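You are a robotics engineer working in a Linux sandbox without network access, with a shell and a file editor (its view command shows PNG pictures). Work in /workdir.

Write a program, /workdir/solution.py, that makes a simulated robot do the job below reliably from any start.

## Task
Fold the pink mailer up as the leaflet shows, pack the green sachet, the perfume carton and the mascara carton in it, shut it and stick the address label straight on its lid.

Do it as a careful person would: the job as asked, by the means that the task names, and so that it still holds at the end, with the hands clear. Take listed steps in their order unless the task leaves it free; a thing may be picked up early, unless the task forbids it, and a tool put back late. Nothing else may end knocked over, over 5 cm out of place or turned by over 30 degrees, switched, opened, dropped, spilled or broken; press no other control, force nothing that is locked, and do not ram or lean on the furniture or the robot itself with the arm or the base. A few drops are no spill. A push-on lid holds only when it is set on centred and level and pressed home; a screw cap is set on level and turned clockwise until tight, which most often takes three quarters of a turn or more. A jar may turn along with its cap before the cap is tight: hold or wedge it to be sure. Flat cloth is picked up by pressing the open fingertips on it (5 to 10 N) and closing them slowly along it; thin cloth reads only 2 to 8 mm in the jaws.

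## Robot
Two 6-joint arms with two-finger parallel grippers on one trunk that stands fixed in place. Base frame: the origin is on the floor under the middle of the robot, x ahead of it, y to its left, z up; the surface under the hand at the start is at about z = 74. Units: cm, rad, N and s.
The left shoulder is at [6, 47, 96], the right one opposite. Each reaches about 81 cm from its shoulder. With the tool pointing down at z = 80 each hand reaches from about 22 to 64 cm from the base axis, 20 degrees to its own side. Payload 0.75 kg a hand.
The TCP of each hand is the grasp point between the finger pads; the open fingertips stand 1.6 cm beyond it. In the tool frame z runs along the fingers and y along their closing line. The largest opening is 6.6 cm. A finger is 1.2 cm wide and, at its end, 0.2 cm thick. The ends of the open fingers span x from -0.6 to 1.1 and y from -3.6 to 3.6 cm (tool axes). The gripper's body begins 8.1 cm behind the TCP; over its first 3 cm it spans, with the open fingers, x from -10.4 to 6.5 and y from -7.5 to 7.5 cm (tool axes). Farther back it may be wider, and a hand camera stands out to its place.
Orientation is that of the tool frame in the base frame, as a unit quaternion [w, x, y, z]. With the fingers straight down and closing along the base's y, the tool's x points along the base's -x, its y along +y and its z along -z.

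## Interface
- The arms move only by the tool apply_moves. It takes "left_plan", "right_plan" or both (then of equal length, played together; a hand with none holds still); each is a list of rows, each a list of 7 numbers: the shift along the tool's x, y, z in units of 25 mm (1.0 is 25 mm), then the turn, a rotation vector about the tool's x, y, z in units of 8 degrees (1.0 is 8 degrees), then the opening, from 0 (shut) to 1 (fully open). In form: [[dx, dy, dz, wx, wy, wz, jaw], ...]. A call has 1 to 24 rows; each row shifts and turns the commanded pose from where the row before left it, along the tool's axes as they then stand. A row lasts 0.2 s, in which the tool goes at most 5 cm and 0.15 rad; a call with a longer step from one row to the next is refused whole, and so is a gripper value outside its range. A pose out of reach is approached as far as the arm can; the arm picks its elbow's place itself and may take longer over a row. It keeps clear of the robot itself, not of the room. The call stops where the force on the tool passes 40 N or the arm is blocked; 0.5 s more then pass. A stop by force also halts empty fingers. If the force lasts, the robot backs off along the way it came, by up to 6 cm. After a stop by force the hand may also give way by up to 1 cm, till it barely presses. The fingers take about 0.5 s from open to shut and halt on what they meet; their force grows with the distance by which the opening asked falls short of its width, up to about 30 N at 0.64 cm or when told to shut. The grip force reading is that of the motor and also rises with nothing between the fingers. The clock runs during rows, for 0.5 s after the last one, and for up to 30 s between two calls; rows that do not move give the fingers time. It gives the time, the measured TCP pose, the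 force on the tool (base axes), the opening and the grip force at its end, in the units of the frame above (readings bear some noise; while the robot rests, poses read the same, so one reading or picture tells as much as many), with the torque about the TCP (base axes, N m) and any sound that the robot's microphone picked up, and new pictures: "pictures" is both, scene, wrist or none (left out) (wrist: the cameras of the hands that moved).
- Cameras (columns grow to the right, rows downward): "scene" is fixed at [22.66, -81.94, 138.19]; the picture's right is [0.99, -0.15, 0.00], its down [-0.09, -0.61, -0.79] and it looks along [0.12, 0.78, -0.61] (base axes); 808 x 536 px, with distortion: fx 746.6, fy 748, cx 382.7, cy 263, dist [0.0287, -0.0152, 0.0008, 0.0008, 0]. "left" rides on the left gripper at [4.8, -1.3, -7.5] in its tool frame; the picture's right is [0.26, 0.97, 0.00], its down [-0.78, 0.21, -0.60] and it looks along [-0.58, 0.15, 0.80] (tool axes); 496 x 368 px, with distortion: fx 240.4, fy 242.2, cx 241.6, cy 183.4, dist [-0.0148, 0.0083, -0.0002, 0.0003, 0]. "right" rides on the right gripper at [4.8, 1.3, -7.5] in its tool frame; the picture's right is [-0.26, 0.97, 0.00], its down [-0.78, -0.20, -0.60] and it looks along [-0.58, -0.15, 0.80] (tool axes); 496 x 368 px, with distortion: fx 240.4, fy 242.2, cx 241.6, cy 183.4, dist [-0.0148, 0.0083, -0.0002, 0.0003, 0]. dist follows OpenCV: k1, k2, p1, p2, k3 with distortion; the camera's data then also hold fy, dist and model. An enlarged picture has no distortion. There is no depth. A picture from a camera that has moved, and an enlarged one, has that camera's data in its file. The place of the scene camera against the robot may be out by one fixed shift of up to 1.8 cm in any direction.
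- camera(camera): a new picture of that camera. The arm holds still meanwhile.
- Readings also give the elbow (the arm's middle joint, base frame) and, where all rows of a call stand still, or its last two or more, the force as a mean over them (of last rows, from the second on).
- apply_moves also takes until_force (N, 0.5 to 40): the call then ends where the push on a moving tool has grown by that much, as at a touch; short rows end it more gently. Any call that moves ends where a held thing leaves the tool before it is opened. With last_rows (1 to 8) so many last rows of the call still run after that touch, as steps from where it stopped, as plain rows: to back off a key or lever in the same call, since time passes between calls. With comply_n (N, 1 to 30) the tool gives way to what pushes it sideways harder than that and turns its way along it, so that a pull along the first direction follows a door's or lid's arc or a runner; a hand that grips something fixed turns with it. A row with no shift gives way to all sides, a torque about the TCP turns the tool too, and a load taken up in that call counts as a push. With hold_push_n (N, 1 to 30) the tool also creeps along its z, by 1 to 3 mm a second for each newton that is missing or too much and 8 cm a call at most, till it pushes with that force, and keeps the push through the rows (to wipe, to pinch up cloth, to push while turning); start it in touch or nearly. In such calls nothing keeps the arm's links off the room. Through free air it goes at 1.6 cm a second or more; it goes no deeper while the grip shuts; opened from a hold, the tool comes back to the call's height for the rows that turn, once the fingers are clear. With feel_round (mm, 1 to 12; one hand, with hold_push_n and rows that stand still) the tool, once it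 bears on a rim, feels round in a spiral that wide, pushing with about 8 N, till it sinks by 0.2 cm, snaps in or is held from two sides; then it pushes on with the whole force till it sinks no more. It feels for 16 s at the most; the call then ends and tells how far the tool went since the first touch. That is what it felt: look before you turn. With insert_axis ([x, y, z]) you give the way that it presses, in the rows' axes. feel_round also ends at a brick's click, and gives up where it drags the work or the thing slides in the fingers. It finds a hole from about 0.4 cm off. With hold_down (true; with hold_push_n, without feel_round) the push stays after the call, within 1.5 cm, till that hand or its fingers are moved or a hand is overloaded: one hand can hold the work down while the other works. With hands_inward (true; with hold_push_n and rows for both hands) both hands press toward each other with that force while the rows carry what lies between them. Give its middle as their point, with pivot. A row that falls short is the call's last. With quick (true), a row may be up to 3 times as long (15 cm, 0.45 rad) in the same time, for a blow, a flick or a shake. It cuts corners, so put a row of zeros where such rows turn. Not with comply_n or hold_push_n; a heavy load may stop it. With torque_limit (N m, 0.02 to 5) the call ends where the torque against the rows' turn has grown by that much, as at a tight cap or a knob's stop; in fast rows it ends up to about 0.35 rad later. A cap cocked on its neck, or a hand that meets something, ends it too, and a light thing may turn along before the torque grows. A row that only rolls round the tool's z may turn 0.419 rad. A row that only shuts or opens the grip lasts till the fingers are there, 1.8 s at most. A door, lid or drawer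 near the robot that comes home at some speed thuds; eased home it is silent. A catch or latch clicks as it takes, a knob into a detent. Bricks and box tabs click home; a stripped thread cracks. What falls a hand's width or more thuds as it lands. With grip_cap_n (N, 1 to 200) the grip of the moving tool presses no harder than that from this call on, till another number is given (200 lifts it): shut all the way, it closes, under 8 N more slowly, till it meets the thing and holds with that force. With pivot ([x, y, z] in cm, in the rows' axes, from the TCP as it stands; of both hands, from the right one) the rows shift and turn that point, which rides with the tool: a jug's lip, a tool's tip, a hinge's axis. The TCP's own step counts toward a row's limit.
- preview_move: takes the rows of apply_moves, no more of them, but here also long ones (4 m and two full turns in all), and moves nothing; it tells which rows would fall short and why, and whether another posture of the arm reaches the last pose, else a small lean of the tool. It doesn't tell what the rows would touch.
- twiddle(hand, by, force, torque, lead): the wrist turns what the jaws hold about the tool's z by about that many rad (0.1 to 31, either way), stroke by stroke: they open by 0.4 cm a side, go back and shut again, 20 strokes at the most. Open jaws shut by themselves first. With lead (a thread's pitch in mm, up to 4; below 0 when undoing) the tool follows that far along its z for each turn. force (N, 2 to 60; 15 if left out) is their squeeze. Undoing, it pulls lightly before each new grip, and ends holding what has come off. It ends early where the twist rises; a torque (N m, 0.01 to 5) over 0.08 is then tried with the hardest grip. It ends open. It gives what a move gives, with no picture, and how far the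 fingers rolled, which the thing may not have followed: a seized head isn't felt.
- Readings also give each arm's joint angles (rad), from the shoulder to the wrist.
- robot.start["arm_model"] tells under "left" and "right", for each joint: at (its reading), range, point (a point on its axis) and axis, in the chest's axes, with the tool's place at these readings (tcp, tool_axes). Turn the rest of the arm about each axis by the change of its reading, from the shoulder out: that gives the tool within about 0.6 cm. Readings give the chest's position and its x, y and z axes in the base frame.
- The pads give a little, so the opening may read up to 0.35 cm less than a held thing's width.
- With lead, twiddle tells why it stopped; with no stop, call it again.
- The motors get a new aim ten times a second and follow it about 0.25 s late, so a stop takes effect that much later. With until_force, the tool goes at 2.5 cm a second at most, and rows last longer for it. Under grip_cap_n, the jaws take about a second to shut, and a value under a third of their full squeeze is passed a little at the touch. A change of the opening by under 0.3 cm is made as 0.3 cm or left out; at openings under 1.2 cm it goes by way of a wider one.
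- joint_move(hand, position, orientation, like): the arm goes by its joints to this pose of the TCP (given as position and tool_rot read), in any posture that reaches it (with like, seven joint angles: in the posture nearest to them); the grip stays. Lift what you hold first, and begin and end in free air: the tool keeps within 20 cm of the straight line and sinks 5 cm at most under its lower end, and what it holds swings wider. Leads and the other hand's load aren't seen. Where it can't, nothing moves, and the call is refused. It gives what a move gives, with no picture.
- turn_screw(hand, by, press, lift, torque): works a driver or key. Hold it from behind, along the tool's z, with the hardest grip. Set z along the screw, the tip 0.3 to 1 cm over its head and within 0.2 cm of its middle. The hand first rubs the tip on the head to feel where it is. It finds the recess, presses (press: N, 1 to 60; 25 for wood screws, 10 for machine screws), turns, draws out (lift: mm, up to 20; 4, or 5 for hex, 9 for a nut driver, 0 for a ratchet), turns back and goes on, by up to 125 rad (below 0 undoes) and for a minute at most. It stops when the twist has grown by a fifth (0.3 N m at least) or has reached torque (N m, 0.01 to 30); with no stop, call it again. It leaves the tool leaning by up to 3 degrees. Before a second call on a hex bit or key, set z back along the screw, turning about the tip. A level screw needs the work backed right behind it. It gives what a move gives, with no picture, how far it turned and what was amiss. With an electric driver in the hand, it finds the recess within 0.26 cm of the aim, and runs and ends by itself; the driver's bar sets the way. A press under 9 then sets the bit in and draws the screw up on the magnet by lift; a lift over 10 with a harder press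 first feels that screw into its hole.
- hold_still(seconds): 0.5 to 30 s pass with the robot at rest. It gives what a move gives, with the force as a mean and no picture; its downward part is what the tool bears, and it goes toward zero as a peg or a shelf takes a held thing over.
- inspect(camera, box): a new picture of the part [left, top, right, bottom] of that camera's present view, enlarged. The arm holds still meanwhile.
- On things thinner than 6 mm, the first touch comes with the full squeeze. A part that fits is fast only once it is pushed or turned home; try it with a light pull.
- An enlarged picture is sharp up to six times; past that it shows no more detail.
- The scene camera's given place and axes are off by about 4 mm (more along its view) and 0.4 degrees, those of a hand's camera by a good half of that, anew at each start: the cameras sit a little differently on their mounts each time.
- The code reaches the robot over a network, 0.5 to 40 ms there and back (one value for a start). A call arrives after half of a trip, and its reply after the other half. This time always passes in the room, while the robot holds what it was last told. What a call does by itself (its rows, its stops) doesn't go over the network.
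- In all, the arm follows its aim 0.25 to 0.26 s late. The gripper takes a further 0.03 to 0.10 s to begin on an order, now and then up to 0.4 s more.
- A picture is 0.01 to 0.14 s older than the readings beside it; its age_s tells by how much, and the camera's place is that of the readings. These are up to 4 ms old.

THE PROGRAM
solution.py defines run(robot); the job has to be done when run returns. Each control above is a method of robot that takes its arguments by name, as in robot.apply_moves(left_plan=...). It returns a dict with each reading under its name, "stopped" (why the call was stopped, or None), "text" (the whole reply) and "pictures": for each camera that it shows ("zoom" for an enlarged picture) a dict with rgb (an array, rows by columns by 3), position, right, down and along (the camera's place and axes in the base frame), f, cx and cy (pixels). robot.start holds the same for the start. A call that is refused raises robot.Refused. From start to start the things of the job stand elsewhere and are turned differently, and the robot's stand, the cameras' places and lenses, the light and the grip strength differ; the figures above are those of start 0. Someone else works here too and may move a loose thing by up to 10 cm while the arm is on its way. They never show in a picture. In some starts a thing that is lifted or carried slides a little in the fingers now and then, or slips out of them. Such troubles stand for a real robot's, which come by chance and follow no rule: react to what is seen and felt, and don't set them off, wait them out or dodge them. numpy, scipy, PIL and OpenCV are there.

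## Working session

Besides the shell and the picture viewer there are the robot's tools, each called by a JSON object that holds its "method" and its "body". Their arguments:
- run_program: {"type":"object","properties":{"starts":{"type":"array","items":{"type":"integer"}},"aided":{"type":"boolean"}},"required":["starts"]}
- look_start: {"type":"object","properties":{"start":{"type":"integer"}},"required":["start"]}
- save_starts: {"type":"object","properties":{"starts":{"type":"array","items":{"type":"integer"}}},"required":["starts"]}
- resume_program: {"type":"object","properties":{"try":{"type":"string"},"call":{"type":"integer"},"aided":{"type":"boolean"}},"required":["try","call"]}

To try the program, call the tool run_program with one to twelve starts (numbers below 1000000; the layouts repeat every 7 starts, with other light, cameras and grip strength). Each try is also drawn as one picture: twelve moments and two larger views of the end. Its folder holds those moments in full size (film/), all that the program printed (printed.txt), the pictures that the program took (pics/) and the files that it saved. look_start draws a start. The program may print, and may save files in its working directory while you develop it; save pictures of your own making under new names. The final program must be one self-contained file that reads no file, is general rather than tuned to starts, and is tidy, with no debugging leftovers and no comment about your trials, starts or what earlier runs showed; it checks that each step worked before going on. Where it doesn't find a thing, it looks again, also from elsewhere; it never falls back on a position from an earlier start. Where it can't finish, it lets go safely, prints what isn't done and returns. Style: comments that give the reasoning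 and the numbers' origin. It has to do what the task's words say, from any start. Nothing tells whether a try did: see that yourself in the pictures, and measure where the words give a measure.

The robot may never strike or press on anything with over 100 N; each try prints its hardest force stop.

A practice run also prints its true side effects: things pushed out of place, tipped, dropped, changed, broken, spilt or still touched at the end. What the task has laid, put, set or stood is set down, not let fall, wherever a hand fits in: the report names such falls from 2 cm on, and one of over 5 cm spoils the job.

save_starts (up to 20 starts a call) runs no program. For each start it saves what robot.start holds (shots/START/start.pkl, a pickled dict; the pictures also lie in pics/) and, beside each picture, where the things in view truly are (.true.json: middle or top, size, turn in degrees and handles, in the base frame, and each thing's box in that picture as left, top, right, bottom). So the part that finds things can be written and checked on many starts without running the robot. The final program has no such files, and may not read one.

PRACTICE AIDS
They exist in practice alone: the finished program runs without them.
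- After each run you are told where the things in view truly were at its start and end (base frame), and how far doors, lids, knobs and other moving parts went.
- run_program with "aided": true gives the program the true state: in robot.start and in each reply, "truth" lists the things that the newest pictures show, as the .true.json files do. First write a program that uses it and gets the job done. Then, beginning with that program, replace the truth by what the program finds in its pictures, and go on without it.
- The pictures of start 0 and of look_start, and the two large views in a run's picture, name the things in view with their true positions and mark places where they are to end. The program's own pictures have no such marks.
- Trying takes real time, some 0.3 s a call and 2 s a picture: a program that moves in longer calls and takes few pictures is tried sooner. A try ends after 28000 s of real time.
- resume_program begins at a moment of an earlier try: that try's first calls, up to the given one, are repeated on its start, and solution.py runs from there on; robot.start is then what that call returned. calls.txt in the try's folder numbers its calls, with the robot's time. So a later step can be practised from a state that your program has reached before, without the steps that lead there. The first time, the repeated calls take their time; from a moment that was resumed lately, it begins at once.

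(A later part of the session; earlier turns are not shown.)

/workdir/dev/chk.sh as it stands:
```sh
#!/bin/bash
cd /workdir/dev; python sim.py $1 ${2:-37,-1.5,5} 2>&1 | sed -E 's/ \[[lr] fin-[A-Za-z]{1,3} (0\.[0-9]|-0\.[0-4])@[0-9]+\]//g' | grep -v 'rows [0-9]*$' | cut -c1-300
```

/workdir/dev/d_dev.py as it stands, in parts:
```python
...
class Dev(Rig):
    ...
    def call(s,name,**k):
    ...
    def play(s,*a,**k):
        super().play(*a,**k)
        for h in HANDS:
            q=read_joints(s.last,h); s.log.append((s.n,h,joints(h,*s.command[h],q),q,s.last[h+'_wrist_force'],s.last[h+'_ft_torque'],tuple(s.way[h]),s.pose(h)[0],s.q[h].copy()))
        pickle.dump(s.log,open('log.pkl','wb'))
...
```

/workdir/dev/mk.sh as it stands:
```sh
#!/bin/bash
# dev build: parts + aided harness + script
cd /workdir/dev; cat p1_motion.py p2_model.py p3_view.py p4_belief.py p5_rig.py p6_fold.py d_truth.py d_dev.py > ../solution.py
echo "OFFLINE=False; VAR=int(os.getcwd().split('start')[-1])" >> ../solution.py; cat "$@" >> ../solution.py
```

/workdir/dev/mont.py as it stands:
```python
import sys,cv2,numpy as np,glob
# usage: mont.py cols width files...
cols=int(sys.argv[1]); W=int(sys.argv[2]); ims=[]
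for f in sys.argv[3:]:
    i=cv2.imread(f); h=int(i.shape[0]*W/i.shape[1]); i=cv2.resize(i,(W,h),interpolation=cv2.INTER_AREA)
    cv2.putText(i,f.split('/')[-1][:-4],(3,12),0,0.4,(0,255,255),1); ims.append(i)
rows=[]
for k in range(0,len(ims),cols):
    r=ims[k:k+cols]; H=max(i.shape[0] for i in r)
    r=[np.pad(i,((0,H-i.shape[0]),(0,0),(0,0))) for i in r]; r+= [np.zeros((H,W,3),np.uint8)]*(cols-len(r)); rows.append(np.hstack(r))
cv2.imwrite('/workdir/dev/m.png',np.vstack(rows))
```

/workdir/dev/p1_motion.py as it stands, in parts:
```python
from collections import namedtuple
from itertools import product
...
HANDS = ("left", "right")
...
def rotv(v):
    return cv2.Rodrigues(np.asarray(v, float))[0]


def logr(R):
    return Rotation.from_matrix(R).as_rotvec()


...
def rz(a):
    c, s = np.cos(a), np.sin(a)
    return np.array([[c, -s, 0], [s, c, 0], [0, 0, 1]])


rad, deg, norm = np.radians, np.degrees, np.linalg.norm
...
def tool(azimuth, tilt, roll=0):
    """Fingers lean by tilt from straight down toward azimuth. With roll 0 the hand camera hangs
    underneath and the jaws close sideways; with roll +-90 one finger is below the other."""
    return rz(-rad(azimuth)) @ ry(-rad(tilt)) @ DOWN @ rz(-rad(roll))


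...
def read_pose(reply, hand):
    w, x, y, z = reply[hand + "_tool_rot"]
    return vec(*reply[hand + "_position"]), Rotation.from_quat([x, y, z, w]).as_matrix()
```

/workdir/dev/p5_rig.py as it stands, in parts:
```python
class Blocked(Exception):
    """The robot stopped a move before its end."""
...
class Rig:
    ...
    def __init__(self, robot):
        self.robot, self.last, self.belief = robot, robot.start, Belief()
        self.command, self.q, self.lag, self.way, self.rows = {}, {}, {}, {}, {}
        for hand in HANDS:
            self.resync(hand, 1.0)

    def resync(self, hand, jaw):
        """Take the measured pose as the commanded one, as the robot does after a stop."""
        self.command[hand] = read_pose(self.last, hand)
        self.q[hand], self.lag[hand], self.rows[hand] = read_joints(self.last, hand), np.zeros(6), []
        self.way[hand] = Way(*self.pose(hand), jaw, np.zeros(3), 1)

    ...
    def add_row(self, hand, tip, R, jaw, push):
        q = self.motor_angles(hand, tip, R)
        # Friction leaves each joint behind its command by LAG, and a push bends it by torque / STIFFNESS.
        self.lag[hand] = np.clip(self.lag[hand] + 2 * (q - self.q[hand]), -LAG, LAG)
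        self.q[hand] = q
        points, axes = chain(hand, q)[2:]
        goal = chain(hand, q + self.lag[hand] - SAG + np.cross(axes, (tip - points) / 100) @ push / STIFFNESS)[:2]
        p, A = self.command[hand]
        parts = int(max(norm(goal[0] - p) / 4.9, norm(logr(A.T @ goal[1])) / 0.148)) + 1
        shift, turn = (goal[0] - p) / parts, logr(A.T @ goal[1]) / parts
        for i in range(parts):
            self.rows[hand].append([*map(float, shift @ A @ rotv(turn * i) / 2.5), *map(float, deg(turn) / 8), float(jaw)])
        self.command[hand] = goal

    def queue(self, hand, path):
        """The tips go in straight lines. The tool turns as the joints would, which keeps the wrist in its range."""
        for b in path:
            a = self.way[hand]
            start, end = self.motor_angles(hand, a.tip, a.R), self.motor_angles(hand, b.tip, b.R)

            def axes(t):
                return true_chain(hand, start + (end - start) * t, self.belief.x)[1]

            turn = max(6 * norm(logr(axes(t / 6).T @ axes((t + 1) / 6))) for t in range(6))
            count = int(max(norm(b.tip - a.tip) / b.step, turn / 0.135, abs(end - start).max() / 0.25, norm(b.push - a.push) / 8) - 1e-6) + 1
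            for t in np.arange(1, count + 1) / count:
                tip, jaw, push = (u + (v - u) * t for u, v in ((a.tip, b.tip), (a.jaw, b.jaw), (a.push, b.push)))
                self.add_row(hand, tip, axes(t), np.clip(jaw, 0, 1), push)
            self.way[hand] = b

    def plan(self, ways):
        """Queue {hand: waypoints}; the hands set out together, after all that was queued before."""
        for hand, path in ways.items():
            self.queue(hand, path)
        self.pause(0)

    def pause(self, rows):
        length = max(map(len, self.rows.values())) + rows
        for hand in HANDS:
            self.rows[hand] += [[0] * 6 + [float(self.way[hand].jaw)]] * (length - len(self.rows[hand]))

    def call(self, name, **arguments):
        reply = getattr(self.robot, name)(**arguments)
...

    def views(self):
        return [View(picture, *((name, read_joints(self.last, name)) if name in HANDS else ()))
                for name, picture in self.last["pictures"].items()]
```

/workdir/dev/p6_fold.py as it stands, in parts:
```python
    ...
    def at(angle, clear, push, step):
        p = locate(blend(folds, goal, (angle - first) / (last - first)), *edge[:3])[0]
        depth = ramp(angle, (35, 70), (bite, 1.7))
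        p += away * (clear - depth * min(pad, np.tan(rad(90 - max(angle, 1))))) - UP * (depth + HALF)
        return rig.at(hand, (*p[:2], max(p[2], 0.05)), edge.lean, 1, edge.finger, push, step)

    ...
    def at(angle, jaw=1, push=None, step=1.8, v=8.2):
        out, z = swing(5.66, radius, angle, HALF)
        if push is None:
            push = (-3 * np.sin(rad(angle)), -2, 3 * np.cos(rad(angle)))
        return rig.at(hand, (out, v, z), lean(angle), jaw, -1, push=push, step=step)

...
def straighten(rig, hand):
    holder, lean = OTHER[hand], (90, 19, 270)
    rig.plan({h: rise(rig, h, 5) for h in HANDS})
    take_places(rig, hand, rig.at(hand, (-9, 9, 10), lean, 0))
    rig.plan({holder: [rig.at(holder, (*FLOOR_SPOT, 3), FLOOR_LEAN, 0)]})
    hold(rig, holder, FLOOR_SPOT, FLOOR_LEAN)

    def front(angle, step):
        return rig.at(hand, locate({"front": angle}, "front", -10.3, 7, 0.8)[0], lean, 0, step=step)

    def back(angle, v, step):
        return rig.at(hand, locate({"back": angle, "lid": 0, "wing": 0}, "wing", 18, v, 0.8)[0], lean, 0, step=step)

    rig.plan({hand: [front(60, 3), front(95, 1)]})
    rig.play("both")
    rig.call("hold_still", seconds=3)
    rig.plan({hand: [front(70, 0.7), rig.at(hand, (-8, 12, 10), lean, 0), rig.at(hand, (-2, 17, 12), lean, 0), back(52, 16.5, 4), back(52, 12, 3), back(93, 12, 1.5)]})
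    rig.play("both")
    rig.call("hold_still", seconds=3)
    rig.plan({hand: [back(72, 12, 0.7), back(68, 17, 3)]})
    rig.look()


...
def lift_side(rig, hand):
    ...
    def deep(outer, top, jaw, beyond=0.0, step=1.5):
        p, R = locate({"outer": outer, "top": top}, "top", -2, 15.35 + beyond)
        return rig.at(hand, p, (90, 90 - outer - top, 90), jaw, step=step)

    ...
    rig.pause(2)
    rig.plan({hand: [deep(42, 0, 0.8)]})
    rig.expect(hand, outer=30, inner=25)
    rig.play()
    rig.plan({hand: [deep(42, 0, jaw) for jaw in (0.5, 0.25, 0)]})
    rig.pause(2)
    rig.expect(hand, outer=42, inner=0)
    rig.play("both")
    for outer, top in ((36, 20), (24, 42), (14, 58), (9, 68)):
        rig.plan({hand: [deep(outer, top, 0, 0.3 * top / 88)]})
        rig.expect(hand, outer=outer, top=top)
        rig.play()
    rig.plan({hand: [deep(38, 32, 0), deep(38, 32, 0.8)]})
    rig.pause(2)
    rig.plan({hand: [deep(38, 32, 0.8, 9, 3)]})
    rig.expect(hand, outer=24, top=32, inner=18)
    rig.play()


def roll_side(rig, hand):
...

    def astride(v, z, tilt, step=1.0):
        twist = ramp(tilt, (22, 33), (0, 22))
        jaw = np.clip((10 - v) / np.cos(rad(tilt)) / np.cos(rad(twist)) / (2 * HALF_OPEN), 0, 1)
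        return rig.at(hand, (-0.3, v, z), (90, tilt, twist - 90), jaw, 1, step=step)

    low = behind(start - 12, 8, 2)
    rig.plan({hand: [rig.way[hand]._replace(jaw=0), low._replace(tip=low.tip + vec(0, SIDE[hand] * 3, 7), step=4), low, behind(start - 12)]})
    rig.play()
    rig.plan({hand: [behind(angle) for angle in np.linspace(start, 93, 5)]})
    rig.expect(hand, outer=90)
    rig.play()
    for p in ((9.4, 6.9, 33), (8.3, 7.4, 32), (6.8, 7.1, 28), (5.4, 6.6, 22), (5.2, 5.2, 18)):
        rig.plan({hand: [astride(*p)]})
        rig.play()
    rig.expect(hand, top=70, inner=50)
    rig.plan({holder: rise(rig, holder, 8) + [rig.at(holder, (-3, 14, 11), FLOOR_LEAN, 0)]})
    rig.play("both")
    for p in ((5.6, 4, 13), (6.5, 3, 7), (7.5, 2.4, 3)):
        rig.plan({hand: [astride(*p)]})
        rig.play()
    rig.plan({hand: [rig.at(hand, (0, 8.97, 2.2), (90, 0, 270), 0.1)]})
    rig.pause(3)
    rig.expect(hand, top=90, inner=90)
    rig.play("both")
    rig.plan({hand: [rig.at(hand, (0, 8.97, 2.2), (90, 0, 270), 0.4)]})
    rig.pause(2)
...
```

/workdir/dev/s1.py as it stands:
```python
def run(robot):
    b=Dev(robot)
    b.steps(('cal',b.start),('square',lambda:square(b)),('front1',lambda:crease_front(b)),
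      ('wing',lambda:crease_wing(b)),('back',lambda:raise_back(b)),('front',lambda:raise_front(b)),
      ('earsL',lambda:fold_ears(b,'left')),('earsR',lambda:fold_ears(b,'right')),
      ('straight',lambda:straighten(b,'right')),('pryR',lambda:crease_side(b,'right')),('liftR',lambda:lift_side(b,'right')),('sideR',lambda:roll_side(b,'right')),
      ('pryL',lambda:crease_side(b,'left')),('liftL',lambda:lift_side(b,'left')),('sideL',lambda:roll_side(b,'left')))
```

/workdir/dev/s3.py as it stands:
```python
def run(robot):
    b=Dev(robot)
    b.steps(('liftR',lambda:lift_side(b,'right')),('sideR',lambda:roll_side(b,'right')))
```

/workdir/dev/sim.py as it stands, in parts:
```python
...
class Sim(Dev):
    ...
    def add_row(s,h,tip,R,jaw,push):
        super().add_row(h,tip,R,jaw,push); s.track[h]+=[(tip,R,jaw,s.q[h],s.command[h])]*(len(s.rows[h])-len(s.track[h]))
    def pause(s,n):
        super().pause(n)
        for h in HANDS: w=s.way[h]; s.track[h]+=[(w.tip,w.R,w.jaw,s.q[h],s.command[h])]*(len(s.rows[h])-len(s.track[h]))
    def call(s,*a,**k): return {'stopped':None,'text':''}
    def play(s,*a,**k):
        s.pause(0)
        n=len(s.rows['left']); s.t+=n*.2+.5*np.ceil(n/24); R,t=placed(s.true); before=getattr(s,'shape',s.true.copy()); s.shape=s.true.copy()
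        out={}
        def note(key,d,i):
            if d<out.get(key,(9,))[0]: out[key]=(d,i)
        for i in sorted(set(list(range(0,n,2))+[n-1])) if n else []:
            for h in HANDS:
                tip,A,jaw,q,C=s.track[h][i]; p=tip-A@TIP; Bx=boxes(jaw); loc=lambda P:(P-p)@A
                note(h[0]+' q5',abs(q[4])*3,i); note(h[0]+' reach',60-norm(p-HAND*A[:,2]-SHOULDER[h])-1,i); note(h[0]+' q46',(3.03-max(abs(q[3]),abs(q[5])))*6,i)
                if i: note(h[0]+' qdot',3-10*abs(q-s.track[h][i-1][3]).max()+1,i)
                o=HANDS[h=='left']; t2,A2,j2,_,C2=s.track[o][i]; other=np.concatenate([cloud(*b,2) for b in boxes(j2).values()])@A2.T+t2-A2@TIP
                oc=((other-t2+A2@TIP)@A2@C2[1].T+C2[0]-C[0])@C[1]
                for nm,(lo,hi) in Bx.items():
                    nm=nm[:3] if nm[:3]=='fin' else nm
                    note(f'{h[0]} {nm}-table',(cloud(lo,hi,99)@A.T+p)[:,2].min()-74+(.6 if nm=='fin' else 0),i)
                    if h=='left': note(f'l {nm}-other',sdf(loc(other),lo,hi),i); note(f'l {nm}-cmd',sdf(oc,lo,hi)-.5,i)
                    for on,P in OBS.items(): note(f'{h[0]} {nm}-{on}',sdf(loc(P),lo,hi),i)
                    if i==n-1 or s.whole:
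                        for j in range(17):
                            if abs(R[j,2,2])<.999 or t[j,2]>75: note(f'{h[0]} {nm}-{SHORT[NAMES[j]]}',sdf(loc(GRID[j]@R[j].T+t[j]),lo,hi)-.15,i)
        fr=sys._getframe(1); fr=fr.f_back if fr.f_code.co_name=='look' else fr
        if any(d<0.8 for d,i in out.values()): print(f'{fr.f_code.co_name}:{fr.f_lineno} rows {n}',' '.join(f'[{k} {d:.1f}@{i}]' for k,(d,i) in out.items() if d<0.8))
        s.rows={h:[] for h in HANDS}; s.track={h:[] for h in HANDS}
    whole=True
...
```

{"method": "resume_program", "body": {"try": "039_start1", "call": 94, "aided": true}}

```text
start 1: the program ran to its end; ended at 269 s after 25 calls; force stops 0; side effects: swap box right side is still touched; swap box right inner is still touched; picture: runs/043_start1/film.png
truly, at the start (base frame, cm): pink mailer middle [35.0, -4.4, 74.1], turned -60.0 degrees; green sachet middle [48.2, -32.6, 78.4], turned -91.0 degrees; pink mailer inside top [35.4, -4.2, 74.3], turned -60.0 degrees; perfume carton middle [40.7, -32.4, 77.2], turned -89.0 degrees; mascara carton middle [33.2, -32.3, 77.2], turned -83.0 degrees; address label middle [39.2, 38.8, 81.5], turned -110.0 degrees; sample block middle [40.2, -32.4, 75.2], turned -91.0 degrees; pink mailer left outer wall middle [28.8, 6.4, 74.1], turned to -0.0 degrees (shut 90.0, open 0.0); pink mailer right inner wall middle [44.7, -21.3, 74.1], turned to 0.0 degrees (shut 90.0, open 0.0); pink mailer left back ear middle [36.9, 9.9, 74.1], turned to 0.0 degrees (shut 90.0, open 0.0); pink mailer right wall top middle [43.0, -18.3, 74.1], turned to 0.0 degrees (shut 90.0, open 0.0); pink mailer back wall middle [42.7, 0.0, 74.1], turned to -0.0 degrees (shut 90.0, open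 0.0); pink mailer right front ear middle [33.2, -18.7, 74.1], turned to -0.0 degrees (shut 90.0, open 0.0); pink mailer left wall top middle [27.1, 9.5, 74.1], turned to 0.0 degrees (shut 90.0, open 0.0); pink mailer right outer wall middle [41.3, -15.3, 74.1], turned to -0.0 degrees (shut 90.0, open 0.0); pink mailer left front ear middle [21.8, 1.3, 74.1], turned to -0.0 degrees (shut 90.0, open 0.0)
truly, at the end (base frame, cm): pink mailer middle [39.4, -0.2, 74.1], turned -89.0 degrees; green sachet middle [48.2, -32.6, 78.4], turned -91.0 degrees; pink mailer inside top [39.8, -0.2, 74.3], turned -89.0 degrees; perfume carton middle [40.7, -32.4, 77.2], turned -89.0 degrees; mascara carton middle [33.2, -32.3, 77.2], turned -83.0 degrees; address label middle [39.2, 38.8, 81.5], turned -110.0 degrees; pink mailer right inner wall middle [39.6, -7.9, 78.0], turned to 100.7 degrees (shut 90.0, open 0.0); pink mailer right outer wall middle [39.6, -9.6, 77.3], turned to 88.8 degrees (shut 90.0, open 0.0); pink mailer right front ear middle [36.2, -9.3, 77.3], turned to 89.4 degrees (shut 90.0, open 0.0); pink mailer right wall top middle [39.6, -9.3, 80.6], turned to 57.7 degrees (shut 90.0, open 0.0); pink mailer right back ear middle [43.2, -9.1, 77.5], turned to 89.3 degrees (shut 90.0, open 0.0); pink mailer front wall middle [33.6, -0.3, 77.3], turned to 86.1 degrees (shut 90.0, open 0.0); pink mailer back wall middle [45.5, 0.0, 77.3], turned to 82.0 degrees (shut 90.0, open 0.0); pink mailer left front ear middle [35.9, 8.8, 77.3], turned to 89.3 degrees (shut 90.0, open 0.0); pink mailer right lid wing middle [46.8, -10.5, 85.9], turned to 1.4 degrees (shut 90.0, open 0.0); pink mailer left lid wing middle [46.3, 10.5, 85.9], turned to 2.8 degrees (shut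 90.0, open 0.0)
truly, parts that move: pink mailer left outer wall turns from 90 (shut) to 0 (open) degrees: -0 at the start, -0 to 0.3 on the way, 0.3 at the end; pink mailer right inner wall turns from 90 (shut) to 0 (open) degrees: 0 at the start, 0 to 112.7 on the way, 100.7 at the end; pink mailer left back ear turns from 90 (shut) to 0 (open) degrees: 0 at the start, 0 to 91.3 on the way, 91.2 at the end; pink mailer right wall top turns from 90 (shut) to 0 (open) degrees: 0 at the start, -1.5 to 67.6 on the way, 57.7 at the end; pink mailer back wall turns from 90 (shut) to 0 (open) degrees: -0 at the start, -0 to 82 on the way, 82 at the end; pink mailer right front ear turns from 90 (shut) to 0 (open) degrees: -0 at the start, -0 to 90.9 on the way, 89.4 at the end; pink mailer left wall top turns from 90 (shut) to 0 (open) degrees: 0 at the start, 0 to 0 on the way, 0 at the end; pink mailer right outer wall turns from 90 (shut) to 0 (open) degrees: -0 at the start, -0 to 90.4 on the way, 88.8 at the end
resume 0.07 pryR
95 225.1 l -1.5 2.8 0.3 F -1 3 16 w0.0; r 0.1 20.4 8.1 F 5 -4 -2 w6.6; F=86 B=81 Lfe=90 Lbe=91 Lw?3 Ri=41 Rfe=91 Rbe?92 Rw=2 | 38.8 0.5 0.9
  touch left 0.31 -> 0.32
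96 228.0 l -1.5 2.9 0.3 F -1 2 19 w0.0; r 0.2 17.8 4.0 F -4 3 2 w0.2; Ro=3 Rt=5 Ri=62 | 38.8 0.5 0.9
97 230.2 r 0.2 14.7 9.3 F 8 -4 -3 w0.2; Ro=55 Rt=-2 Ri=18 | 38.8 0.5 1.0
98 233.1 r -1.9 13.8 4.3 F 1 0 3 w5.3; Ro=24 Rt=-0 Ri=33 | 38.8 0.5 0.9
99 235.4 F=86 B=81 Lfe=90 Lbe=91 Lw?3 Ro=42 Rt=-2 Ri=8 Rfe=91 Rbe=92 Rw?2 | 38.8 0.5 0.8
100 236.6 r -1.9 14.0 4.1 F -2 1 -1 w0.3; Rt=11 | 38.8 0.5 0.8
101 237.5 r -1.8 15.0 2.8 F -6 6 6 w0.3; Ro=26 Rt=38 | 38.8 0.5 0.7
102 238.2 r -1.8 15.5 1.7 F -5 5 5 w0.3; Ro=16 Rt=56 Ri=7 | 38.8 0.5 0.7
103 239.0 r -1.7 15.6 1.2 F -5 4 4 w0.3; Ro=9 Rt=68 | 38.8 0.5 0.7
104 241.7 r -2.0 17.3 12.1 F 2 -2 -4 w5.2; Ro?24 Rt=32 Ri=23 | 38.8 0.5 0.7
== mark liftR call 104 t 241.7
105 242.4 F=86 B=81 Lfe=90 Lbe=91 Lw?3 Ro?24 Rt=32 Ri=23 Rfe=91 Rbe=92 | 38.8 0.5 0.7
106 248.0 r 0.2 17.2 1.7 F -3 1 3 w0.0;  | 38.8 0.5 0.7
107 248.9 r 0.3 15.8 0.9 F -7 12 7 w0.0; Ro=20 Rt=44 Ri=29 | 38.8 0.5 1.0
108 251.2 r 0.3 9.8 5.7 F -6 7 2 w0.0; Ro=90 Rt=33 | 38.9 0.5 1.5
109 252.6 r -0.2 10.2 6.6 F 5 -4 -2 w0.7; Ro=85 | 39.0 0.6 2.3
110 253.4 r -0.4 9.5 7.0 F -1 2 -2 w2.1; Ri=31 | 39.0 0.6 2.3
111 254.3 r -0.4 8.7 6.4 F -4 5 3 w3.7; Rt=44 Ri=48 | 39.0 0.7 2.2
112 255.2 r 0.0 8.0 5.7 F -4 6 3 w5.0; Ro=90 Rt=46 Ri=52 | 39.0 0.7 2.3
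113 256.1 r 0.0 7.8 4.6 F -4 5 2 w5.0; Rt=54 Ri=63 | 39.0 0.7 2.3
114 258.4 l -3.1 14.1 11.1 F 6 -4 -1 w0.0; F=86 B=81 Lfe=90 Lbe?91 Lw=3 Ro=89 Rt=54 Ri=63 Rfe=91 Rbe=92 | 39.0 0.7 2.2
115 259.7 r -0.0 7.8 3.7 F -5 4 3 w4.6; Ro=86 Rt=56 Ri=76 Rbe=89 | 39.0 0.7 2.2
116 260.4 r -0.1 8.1 3.0 F -5 5 3 w3.4; Ro=88 Rt=63 Ri=84 | 39.1 0.3 1.5
117 261.1 r -0.0 8.6 2.6 F -5 5 3 w2.3; Ro=89 Rt=65 Ri=96 | 39.1 0.3 1.3
118 262.6 r 0.2 8.9 2.4 F -4 6 2 w0.9; F=86 B=82 Lfe=89 Lbe?91 Lw=3 Ro=90 Rt=67 Ri=113 Rfe=90 Rbe=90 | 39.4 0.6 1.0
119 269.2 F=86 B=82 Lfe=89 Lbe?91 Lw=3 Ro=89 Rt=58 Ri=101 Rfe=89 Rbe=89 | 39.4 -0.2 1.0
== mark sideR call 119 t 269.2
```

```bash
cd /workdir/dev
python - <<'E'
s=open('p6_fold.py').read()
s=s.replace('''"top", -2, 15.35 + beyond)
        return rig.at(hand, p, (90, 90 - outer - top, 90), jaw, step=step)''','''"top", -3.4, 15.35 + beyond)
        return rig.at(hand, p, R @ rz(rad(9)) @ tool(90, 90, 90), jaw, step=step)''')
s=s.replace("((36, 20), (24, 42), (14, 58), (9, 68))","((36, 20), (24, 42), (9, 70), (3, 106))").replace("0.3 * top / 88","0.3 * min(top / 88, 1)")
s=s.replace('''    rig.plan({hand: [deep(38, 32, 0), deep(38, 32, 0.8)]})''','''    rig.call("hold_still", seconds=3)
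    rig.plan({hand: [deep(36, 56, 0, 0.3), deep(36, 56, 0.8, 0.3)]})''').replace("deep(38, 32, 0.8, 9, 3)","deep(36, 56, 0.8, 9, 3)").replace("outer=24, top=32","outer=22, top=56")
s=s.replace('''    for p in ((9.4, 6.9, 33), (8.3, 7.4, 32), (6.8, 7.1, 28), (5.4, 6.6, 22), (5.2, 5.2, 18)):
        rig.plan({hand: [astride(*p)]})
        rig.play()
''','''    rig.plan({hand: [astride(*p) for p in ((9.4, 6.8, 33), (8.3, 7.2, 32), (6.8, 6.9, 28), (5.4, 6.3, 22), (5.2, 5.0, 18))]})
    rig.play()
''')
open('p6_fold.py','w').write(s)
E
./chk.sh s1.py | sed -n '/== pryR/,/== sideR/p'; ./mk.sh s3.py
```

```text
== pryR t 157
lift_side:343 rows 5 [r fin-Ri -0.7@2]
lift_side:347 rows 3 [r fin-Ri -0.6@0]
lift_side:347 rows 5 [r rail-F -0.1@4] [r brkt-Lid 0.7@4] [r brkt-Rw -0.2@2] [r fin-Ri -0.9@2]
lift_side:353 rows 9 [r brkt-Rw 0.3@0] [r fin-Ri -1.2@0]
== liftR t 174
roll_side:373 rows 29 [r q46 0.2@26]
roll_side:376 rows 9 [r cube-Rw 0.6@8]
roll_side:378 rows 9 [r fin-Ri -0.6@8]
roll_side:388 rows 4 [r cube-Lid 0.7@0] [r cube-Rw 0.8@0]
roll_side:391 rows 3 [r cube-Lid 0.7@0] [r cube-Rw 0.8@0]
== sideR t 192
```

```bash
cd /workdir/dev; sed -i 's/"top", -3.4, 15.35/"top", -3.8, 15.35/; s/rz(rad(9)) @ tool(90, 90, 90)/rz(rad(10)) @ tool(90, 90, 90)/; s/(3, 106))/(3, 102))/' p6_fold.py; ./chk.sh s1.py | sed -n '/== pryR/,/== liftR/p'; ./mk.sh s3.py
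```

```text
== pryR t 157
lift_side:343 rows 5 [r fin-Ri -0.7@4]
lift_side:347 rows 3 [r fin-Ri -0.6@0]
lift_side:347 rows 4 [r q5 0.8@3] [r fin-Ri -0.5@0]
lift_side:347 rows 4 [r rail-F 0.6@3] [r brkt-Rw 0.6@2] [r fin-Ri -0.8@2]
lift_side:353 rows 9 [r fin-Ri -0.8@0]
== liftR t 175
```

{"method": "resume_program", "body": {"try": "039_start1", "call": 94, "aided": true}}

```text
start 1: the program ran to its end; ended at 264 s after 19 calls; force stops 0; side effects: swap box right side is still touched; swap box right inner is still touched; picture: runs/044_start1/film.png
truly, at the start (base frame, cm): pink mailer middle [35.0, -4.4, 74.1], turned -60.0 degrees; green sachet middle [48.2, -32.6, 78.4], turned -91.0 degrees; pink mailer inside top [35.4, -4.2, 74.3], turned -60.0 degrees; perfume carton middle [40.7, -32.4, 77.2], turned -89.0 degrees; mascara carton middle [33.2, -32.3, 77.2], turned -83.0 degrees; address label middle [39.2, 38.8, 81.5], turned -110.0 degrees; sample block middle [40.2, -32.4, 75.2], turned -91.0 degrees; pink mailer left outer wall middle [28.8, 6.4, 74.1], turned to -0.0 degrees (shut 90.0, open 0.0); pink mailer right inner wall middle [44.7, -21.3, 74.1], turned to 0.0 degrees (shut 90.0, open 0.0); pink mailer left back ear middle [36.9, 9.9, 74.1], turned to 0.0 degrees (shut 90.0, open 0.0); pink mailer right wall top middle [43.0, -18.3, 74.1], turned to 0.0 degrees (shut 90.0, open 0.0); pink mailer back wall middle [42.7, 0.0, 74.1], turned to -0.0 degrees (shut 90.0, open 0.0); pink mailer right front ear middle [33.2, -18.7, 74.1], turned to -0.0 degrees (shut 90.0, open 0.0); pink mailer left wall top middle [27.1, 9.5, 74.1], turned to 0.0 degrees (shut 90.0, open 0.0); pink mailer right outer wall middle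 [41.3, -15.3, 74.1], turned to -0.0 degrees (shut 90.0, open 0.0); pink mailer left front ear middle [21.8, 1.3, 74.1], turned to -0.0 degrees (shut 90.0, open 0.0)
truly, at the end (base frame, cm): pink mailer middle [39.0, 0.7, 74.1], turned -88.0 degrees; green sachet middle [48.2, -32.6, 78.4], turned -91.0 degrees; pink mailer inside top [39.4, 0.7, 74.3], turned -88.0 degrees; perfume carton middle [40.7, -32.4, 77.2], turned -89.0 degrees; mascara carton middle [33.2, -32.3, 77.2], turned -83.0 degrees; address label middle [39.2, 38.8, 81.5], turned -110.0 degrees; pink mailer right wall top middle [39.3, -8.4, 80.7], turned to 43.8 degrees (shut 90.0, open 0.0); pink mailer right inner wall middle [39.2, -5.4, 79.4], turned to 74.7 degrees (shut 90.0, open 0.0); pink mailer right outer wall middle [39.3, -8.6, 77.3], turned to 90.3 degrees (shut 90.0, open 0.0); pink mailer right front ear middle [36.0, -8.4, 77.3], turned to 90.7 degrees (shut 90.0, open 0.0); pink mailer right back ear middle [42.9, -7.3, 77.3], turned to 111.5 degrees (shut 90.0, open 0.0); pink mailer front wall middle [33.1, 0.5, 77.3], turned to 86.1 degrees (shut 90.0, open 0.0); pink mailer right lid wing middle [45.9, -9.6, 86.0], turned to 1.4 degrees (shut 90.0, open 0.0); pink mailer left lid wing middle [45.0, 11.4, 86.0], turned to 2.8 degrees (shut 90.0, open 0.0); pink mailer back wall middle [44.9, 0.9, 77.3], turned to 85.4 degrees (shut 90.0, open 0.0); pink mailer left front ear middle [35.3, 9.6, 77.3], turned to 89.7 degrees (shut 90.0, open 0.0)
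truly, parts that move: pink mailer left outer wall turns from 90 (shut) to 0 (open) degrees: -0 at the start, -0 to 0.2 on the way, 0.2 at the end; pink mailer right inner wall turns from 90 (shut) to 0 (open) degrees: 0 at the start, 0 to 76.6 on the way, 74.7 at the end; pink mailer left back ear turns from 90 (shut) to 0 (open) degrees: 0 at the start, 0 to 91.3 on the way, 91.2 at the end; pink mailer right wall top turns from 90 (shut) to 0 (open) degrees: 0 at the start, -1.4 to 99.1 on the way, 43.8 at the end; pink mailer back wall turns from 90 (shut) to 0 (open) degrees: -0 at the start, -0 to 85.4 on the way, 85.4 at the end; pink mailer right front ear turns from 90 (shut) to 0 (open) degrees: -0 at the start, -0 to 91.4 on the way, 90.7 at the end; pink mailer left wall top turns from 90 (shut) to 0 (open) degrees: 0 at the start, 0 to 0 on the way, 0 at the end; pink mailer right outer wall turns from 90 (shut) to 0 (open) degrees: -0 at the start, -0 to 90.4 on the way, 90.3 at the end
resume 0.07 pryR
95 225.1 l -1.5 2.8 0.3 F -1 3 15 w0.0; r 0.0 20.4 8.1 F 4 -4 -2 w6.6; F=86 B=82 Lfe=90 Lbe=91 Lw?3 Ri=41 Rfe=91 Rbe?92 Rw=2 | 38.7 0.5 0.9
  touch left 0.32 -> 0.32
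96 228.0 l -1.5 2.8 0.3 F -2 2 19 w0.0; r 0.2 17.7 4.0 F -5 4 2 w0.2; Ro=3 Rt=5 Ri=62 | 38.7 0.5 0.9
97 230.2 r 0.2 14.8 9.3 F 8 -4 -5 w0.2; Ro=54 Rt=-1 Ri=19 | 38.7 0.5 0.7
98 233.3 r -3.7 13.8 4.2 F 2 0 1 w5.3; Ro=23 Rt=0 Ri=33 | 38.7 0.5 0.7
99 235.8 F=86 B=82 Lfe=90 Lbe=91 Lw?3 Ro=41 Ri=8 Rfe=91 Rbe=92 Rw?2 | 38.7 0.6 0.7
100 237.0 r -3.7 14.1 4.2 F -1 1 -2 w0.3; Rt=10 | 38.7 0.5 0.7
101 238.1 r -3.6 15.0 2.9 F -4 6 7 w0.3; Ro=27 Rt=37 | 38.7 0.5 0.7
102 239.4 r -3.6 15.6 1.3 F -4 5 5 w0.3; Ro=10 Rt=70 Ri=6 | 38.7 0.5 0.8
103 240.7 r -3.5 15.6 0.7 F -3 5 4 w0.3; Ro=2 Rt=99 Ri=7 | 38.7 0.5 0.9
105 247.0 r -3.7 14.2 12.5 F 0 -0 -4 w5.3; Ro?22 Rt=56 Ri=22 | 38.7 0.5 0.9
== mark liftR call 105 t 247.0
106 247.7 F=86 B=82 Lfe=90 Lbe=91 Lw?3 Ro?22 Rt=56 Ri=22 Rfe=91 Rbe=92 | 38.7 0.5 0.9
107 253.4 r 0.1 18.7 4.9 F -3 3 3 w0.0; Ro=17 | 38.8 0.5 0.9
108 254.7 r 0.2 15.8 0.6 F -8 11 5 w0.0; Ro=12 Rt=73 | 38.8 0.6 1.1
109 257.1 r 0.3 9.7 5.7 F -6 7 3 w0.0; Ro=90 Rt=56 | 38.8 0.6 1.0
110 259.4 r 0.0 7.3 4.8 F -5 4 6 w5.0; B=84 Ro=87 Ri=55 Rbe=110 | 39.0 0.7 2.1
111 261.7 l -3.1 14.1 11.1 F 5 -5 -1 w0.0; F=86 B=84 Lfe=90 Lbe?91 Lw=3 Ro=87 Rt=56 Ri=56 Rfe=91 Rbe=111 | 39.0 0.7 2.0
  !! ['stopped in row 1 (right hand): the held thing left the tool; the commanded pose is now the measured one']
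112 263.8 r 0.0 7.1 4.4 F -0 -0 2 w4.6; B=85 Ro=90 Rt=42 Ri=77 Rbe=112 | 39.0 0.7 1.9
BLOCKED stopped in row 1 (right hand): the held thing left the tool; the commanded pose is now the measured one
113 264.5 F=86 B=85 Lfe=90 Lbe?91 Lw=3 Ro=90 Rt=44 Ri=75 Rfe=91 Rbe=112 | 39.0 0.7 1.9
```

```bash
cd /workdir; ls runs/044_start1/pics | tr '\n' ' '; python dev/mont.py 2 760 $(ls runs/044_start1/pics/*left.png | tail -1) $(ls runs/044_start1/pics/*right.png | tail -1) $(ls runs/043_start1/pics/*left.png | tail -2 | head -1) $(ls runs/043_start1/pics/*right.png | tail -2 | head -1)
```

```text
128_left.json 128_left.png 128_right.json 128_right.png 128_scene.json 128_scene.png 133_left.json 133_left.png 133_right.json 133_right.png 133_scene.json 133_scene.png 140_left.json 140_left.png 140_right.json 140_right.png 140_scene.json 140_scene.png 145_left.json 145_left.png 145_right.json 145_right.png 145_scene.json 145_scene.png 147_left.json 147_left.png 147_right.json 147_right.png 147_scene.json 147_scene.png 
```

View /workdir/dev/m.png

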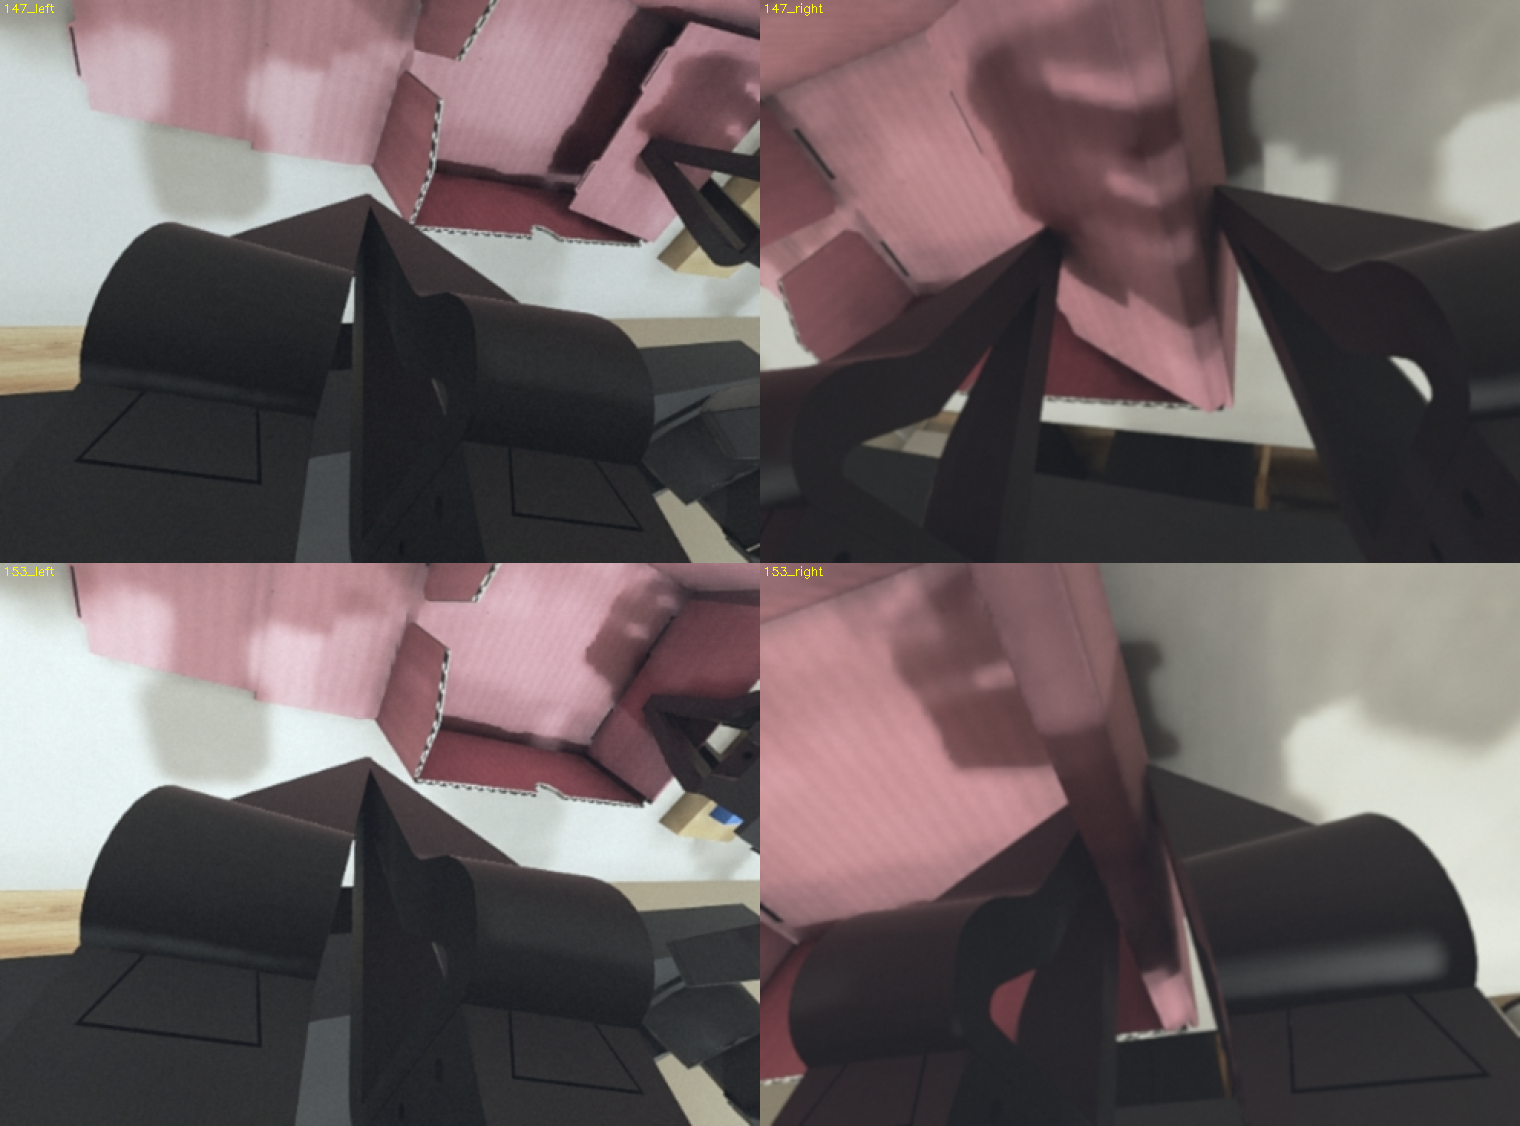

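```bash
cd /workdir/dev
python - <<'E'
s=open('p5_rig.py').read()
s=s.replace('''        self.command, self.q, self.lag, self.way, self.rows = {}, {}, {}, {}, {}''','''        self.command, self.q, self.lag, self.way, self.rows = {}, {}, {}, {}, {}''')
i=s.index('        p, A = self.command[hand]\n'); j=s.index('    def queue')
s=s[:i]+'''        self.rows[hand].append((*goal, float(jaw)))

'''+s[j:]
i=s.index('    def pause'); j=s.index('    def call')
s=s[:i]+'''    def pause(self, rows):
        length = max(map(len, self.rows.values())) + rows
        for hand, queued in self.rows.items():
            queued += [queued[-1] if queued else (*self.command[hand], float(self.way[hand].jaw))] * (length - len(queued))

'''+s[j:]
i=s.index('    def play'); j=s.index('    def views')
s=s[:i]+'''    def steps_to(self, goals):
        """Rows that take both commanded poses to these, split so that none passes 5 cm or 0.15 rad."""
        moves = {hand: (goals[hand][0] - p, logr(A.T @ goals[hand][1])) for hand, (p, A) in self.command.items()}
        parts = int(max(max(norm(shift) / 4.9, norm(turn) / 0.148) for shift, turn in moves.values())) + 1
        rows = [{hand: [*map(float, shift @ self.command[hand][1] @ rotv(turn * i / parts) / 2.5 / parts),
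                        *map(float, deg(turn) / 8 / parts), goals[hand][2]] for hand, (shift, turn) in moves.items()} for i in range(parts)]
        return rows

    def play(self, pictures=None, chunk=24, carrying=False, **options):
        """Send the queued rows. A picture is up to 0.14 s older than its readings, so a still row precedes it."""
        self.pause(1 if pictures else 0)
        todo = [dict(zip(HANDS, goals)) for goals in zip(*(self.rows[hand] for hand in HANDS))]
        self.rows = {hand: [] for hand in HANDS}
        while todo:
            rows, done = [], []
            for goals in todo:
                more = self.steps_to(goals)
                if rows and len(rows) + len(more) > chunk:
                    break
                rows += more
                done.append(len(rows))
                self.command = {hand: goals[hand][:2] for hand in HANDS}
            if pictures and len(done) == len(todo):
                options["pictures"] = pictures
            reply = self.call("apply_moves", **{hand + "_plan": [row[hand] for row in rows] for hand in HANDS}, **options)
            trouble = reply["stopped"] or ("out of reach" in reply["text"] and "a pose was out of reach")
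            if trouble:
                row = re.search(r"stopped in row (\\d+)", reply["text"])
                done = [n for n in done if n < (int(row[1]) if row else len(rows))]
                if carrying or "left the tool" not in trouble:
                    for hand in HANDS:
                        self.resync(hand, todo[len(done)][hand][2])
                    raise Blocked(trouble)
                # Card that slides between the fingers while it is being folded is no mishap: go on from here.
                self.command = {hand: read_pose(self.last, hand) for hand in HANDS}
            todo = todo[len(done):]

'''+s[j:]
open('p5_rig.py','w').write(s)
s=open('p1_motion.py').read()
s=s.replace('from collections','import re\nfrom collections',1)
open('p1_motion.py','w').write(s)
s=open('sim.py').read()
s=s.replace("(tip,R,jaw,s.q[h],s.command[h])","(tip,R,jaw,s.q[h],s.rows[h][-1][:2])").replace("(w.tip,w.R,w.jaw,s.q[h],s.command[h])","(w.tip,w.R,w.jaw,s.q[h],s.rows[h][-1][:2] if s.rows[h] else 0)")
s=s.replace("        s.rows={h:[] for h in HANDS}; s.track","        if n: s.command={h:s.rows[h][-1][:2] for h in HANDS}\n        s.rows={h:[] for h in HANDS}; s.track")
open('sim.py','w').write(s)
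s=open('p6_fold.py').read()
s=s.replace('''    def astride(v, z, tilt, step=1.0):''','''    def astride(v, z, tilt, force=0, step=1.0):''').replace("np.clip((10 - v)","np.clip((9.5 - v)").replace("jaw, 1, step=step)\n\n    low","jaw, 1, (0, -force, 0), step)\n\n    low")
s=s.replace('''    rig.plan({hand: [astride(*p) for p in ((9.4, 6.8, 33), (8.3, 7.2, 32), (6.8, 6.9, 28), (5.4, 6.3, 22), (5.2, 5.0, 18))]})
    rig.play()
''','''    for p in ((9.3, 6.8, 33), (8.0, 7.2, 32), (6.6, 6.9, 28), (5.4, 6.3, 22), (5.2, 5.0, 18), (5.5, 4.2, 16)):
        rig.plan({hand: [astride(*p, 2.5)]})
        rig.play()
    rig.plan({hand: [astride(5.5, 4.2, 16)]})
''').replace("((5.6, 4, 13), (6.5, 3, 7), (7.5, 2.4, 3))","((5.6, 4, 0), (6.5, 3, -2), (7.5, 2.4, -2))")
open('p6_fold.py','w').write(s)
E
grep -n "rig.rows\|rig.command" p6_fold.py; ./chk.sh s1.py | sed -n '/== liftR/,/== sideR/p'; ./mk.sh s3.py
```

```text
== liftR t 175
roll_side:373 rows 29 [r q46 0.2@26]
roll_side:376 rows 9 [r cube-Rw 0.6@8]
roll_side:379 rows 2 [r fin-Ri -0.6@1]
roll_side:379 rows 1 [r fin-Ri -0.5@0]
roll_side:390 rows 4 [r cube-Lid 0.7@0] [r cube-Rw 0.8@0]
roll_side:393 rows 3 [r cube-Lid 0.7@0] [r cube-Rw 0.8@0]
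== sideR t 196
```

{"method": "resume_program", "body": {"try": "044_start1", "call": 105, "aided": true}}

```text
start 1: the program ran to its end; ended at 264 s after 11 calls; force stops 1, the hardest at 40 N; side effects: swap box is still touched; swap box right inner is still touched; picture: runs/045_start1/film.png
truly, at the start (base frame, cm): pink mailer middle [35.0, -4.4, 74.1], turned -60.0 degrees; green sachet middle [48.2, -32.6, 78.4], turned -91.0 degrees; pink mailer inside top [35.4, -4.2, 74.3], turned -60.0 degrees; perfume carton middle [40.7, -32.4, 77.2], turned -89.0 degrees; mascara carton middle [33.2, -32.3, 77.2], turned -83.0 degrees; address label middle [39.2, 38.8, 81.5], turned -110.0 degrees; sample block middle [40.2, -32.4, 75.2], turned -91.0 degrees; pink mailer left outer wall middle [28.8, 6.4, 74.1], turned to -0.0 degrees (shut 90.0, open 0.0); pink mailer right inner wall middle [44.7, -21.3, 74.1], turned to 0.0 degrees (shut 90.0, open 0.0); pink mailer left back ear middle [36.9, 9.9, 74.1], turned to 0.0 degrees (shut 90.0, open 0.0); pink mailer right wall top middle [43.0, -18.3, 74.1], turned to 0.0 degrees (shut 90.0, open 0.0); pink mailer back wall middle [42.7, 0.0, 74.1], turned to -0.0 degrees (shut 90.0, open 0.0); pink mailer right front ear middle [33.2, -18.7, 74.1], turned to -0.0 degrees (shut 90.0, open 0.0); pink mailer left wall top middle [27.1, 9.5, 74.1], turned to 0.0 degrees (shut 90.0, open 0.0); pink mailer right outer wall middle [41.3, -15.3, 74.1], turned to -0.0 degrees (shut 90.0, open 0.0); pink mailer left front ear middle [21.8, 1.3, 74.1], turned to -0.0 degrees (shut 90.0, open 0.0)
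truly, at the end (base frame, cm): pink mailer middle [39.1, 0.8, 74.1], turned -88.0 degrees; green sachet middle [48.2, -32.6, 78.4], turned -91.0 degrees; pink mailer inside top [39.5, 0.8, 74.3], turned -88.0 degrees; perfume carton middle [40.7, -32.4, 77.2], turned -89.0 degrees; mascara carton middle [33.2, -32.3, 77.2], turned -83.0 degrees; address label middle [39.2, 38.8, 81.5], turned -110.0 degrees; pink mailer right inner wall middle [39.3, -4.6, 80.0], turned to 13.9 degrees (shut 90.0, open 0.0); pink mailer right wall top middle [39.5, -8.0, 80.5], turned to 83.3 degrees (shut 90.0, open 0.0); pink mailer front wall middle [33.2, 0.6, 77.3], turned to 85.9 degrees (shut 90.0, open 0.0); pink mailer left front ear middle [35.3, 9.7, 77.3], turned to 89.7 degrees (shut 90.0, open 0.0); pink mailer right front ear middle [35.9, -7.3, 77.3], turned to 113.7 degrees (shut 90.0, open 0.0); pink mailer right outer wall middle [39.5, -8.4, 77.3], turned to 91.5 degrees (shut 90.0, open 0.0); pink mailer right back ear middle [43.1, -6.8, 77.3], turned to 119.2 degrees (shut 90.0, open 0.0); pink mailer left back ear middle [42.1, 9.9, 77.3], turned to 91.2 degrees (shut 90.0, open 0.0); pink mailer back wall middle [45.0, 1.1, 77.3], turned to 85.7 degrees (shut 90.0, open 0.0); pink mailer right lid wing middle [45.9, -9.4, 86.0], turned to 1.4 degrees (shut 90.0, open 0.0)
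truly, parts that move: pink mailer left outer wall turns from 90 (shut) to 0 (open) degrees: -0 at the start, -0 to 0.2 on the way, 0.1 at the end; pink mailer right inner wall turns from 90 (shut) to 0 (open) degrees: 0 at the start, -3.8 to 62.1 on the way, 13.9 at the end; pink mailer left back ear turns from 90 (shut) to 0 (open) degrees: 0 at the start, 0 to 91.3 on the way, 91.2 at the end; pink mailer right wall top turns from 90 (shut) to 0 (open) degrees: 0 at the start, -1.4 to 99.1 on the way, 83.3 at the end; pink mailer back wall turns from 90 (shut) to 0 (open) degrees: -0 at the start, -0 to 85.9 on the way, 85.7 at the end; pink mailer right front ear turns from 90 (shut) to 0 (open) degrees: -0 at the start, -0 to 115.3 on the way, 113.7 at the end; pink mailer left wall top turns from 90 (shut) to 0 (open) degrees: 0 at the start, 0 to 0 on the way, 0 at the end; pink mailer right outer wall turns from 90 (shut) to 0 (open) degrees: -0 at the start, -0 to 91.7 on the way, 91.5 at the end
resume 0.11 liftR
106 247.7 F=86 B=82 Lfe=90 Lbe=91 Lw?3 Ro?22 Rt=56 Ri=22 Rfe=91 Rbe=92 | 38.7 0.5 0.9
107 253.4 r 0.1 18.7 4.9 F -4 3 2 w0.0; Ro=17 | 38.8 0.5 0.9
108 254.8 r 0.3 15.8 0.7 F -8 11 5 w0.0; Ro=12 Rt=73 | 38.8 0.6 1.1
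109 257.1 r 0.3 9.7 5.8 F -4 6 2 w0.0; Ro=90 Rt=56 Rfe=92 | 38.8 0.6 1.0
110 258.5 r -0.4 9.2 7.0 F 6 -3 -3 w0.2; Ro=85 Ri=24 Rfe=91 | 38.9 0.7 2.1
111 259.7 r -0.5 8.5 7.5 F -4 4 1 w1.9; Ro=82 Rt=62 | 38.9 0.7 2.1
112 260.8 r -0.5 7.1 7.6 F -6 4 10 w3.3; B=83 Ro=88 Rt=80 Ri=19 Rbe=110 | 38.9 0.7 2.1
113 261.7 r -0.6 6.1 7.5 F -11 10 20 w4.4; B=86 Ro=92 Rt=90 Ri=2 Rfe=115 Rbe=121 | 38.9 0.7 2.1
114 262.6 r -0.7 6.0 7.2 F -17 18 30 w4.5; Rt=94 Ri=-4 | 39.0 0.7 2.1
  !! ['stopped in row 1 (right hand): the force on the tool passed its limit at 40 N (the readings are from after the stop); the commanded pose is now the measured one']
115 263.4 r -0.5 6.0 7.4 F 1 0 3 w4.2; Rt=84 Ri=12 Rbe=120 | 39.1 0.8 2.5
BLOCKED stopped in row 1 (right hand): the force on the tool passed its limit at 40 N (the readings are from after the stop); the commanded pose is now the measured one
116 264.1 F=86 B=86 Lfe=90 Lbe=91 Lw?3 Ro=92 Rt=83 Ri=14 Rfe=114 Rbe=119 | 39.1 0.8 2.7
```

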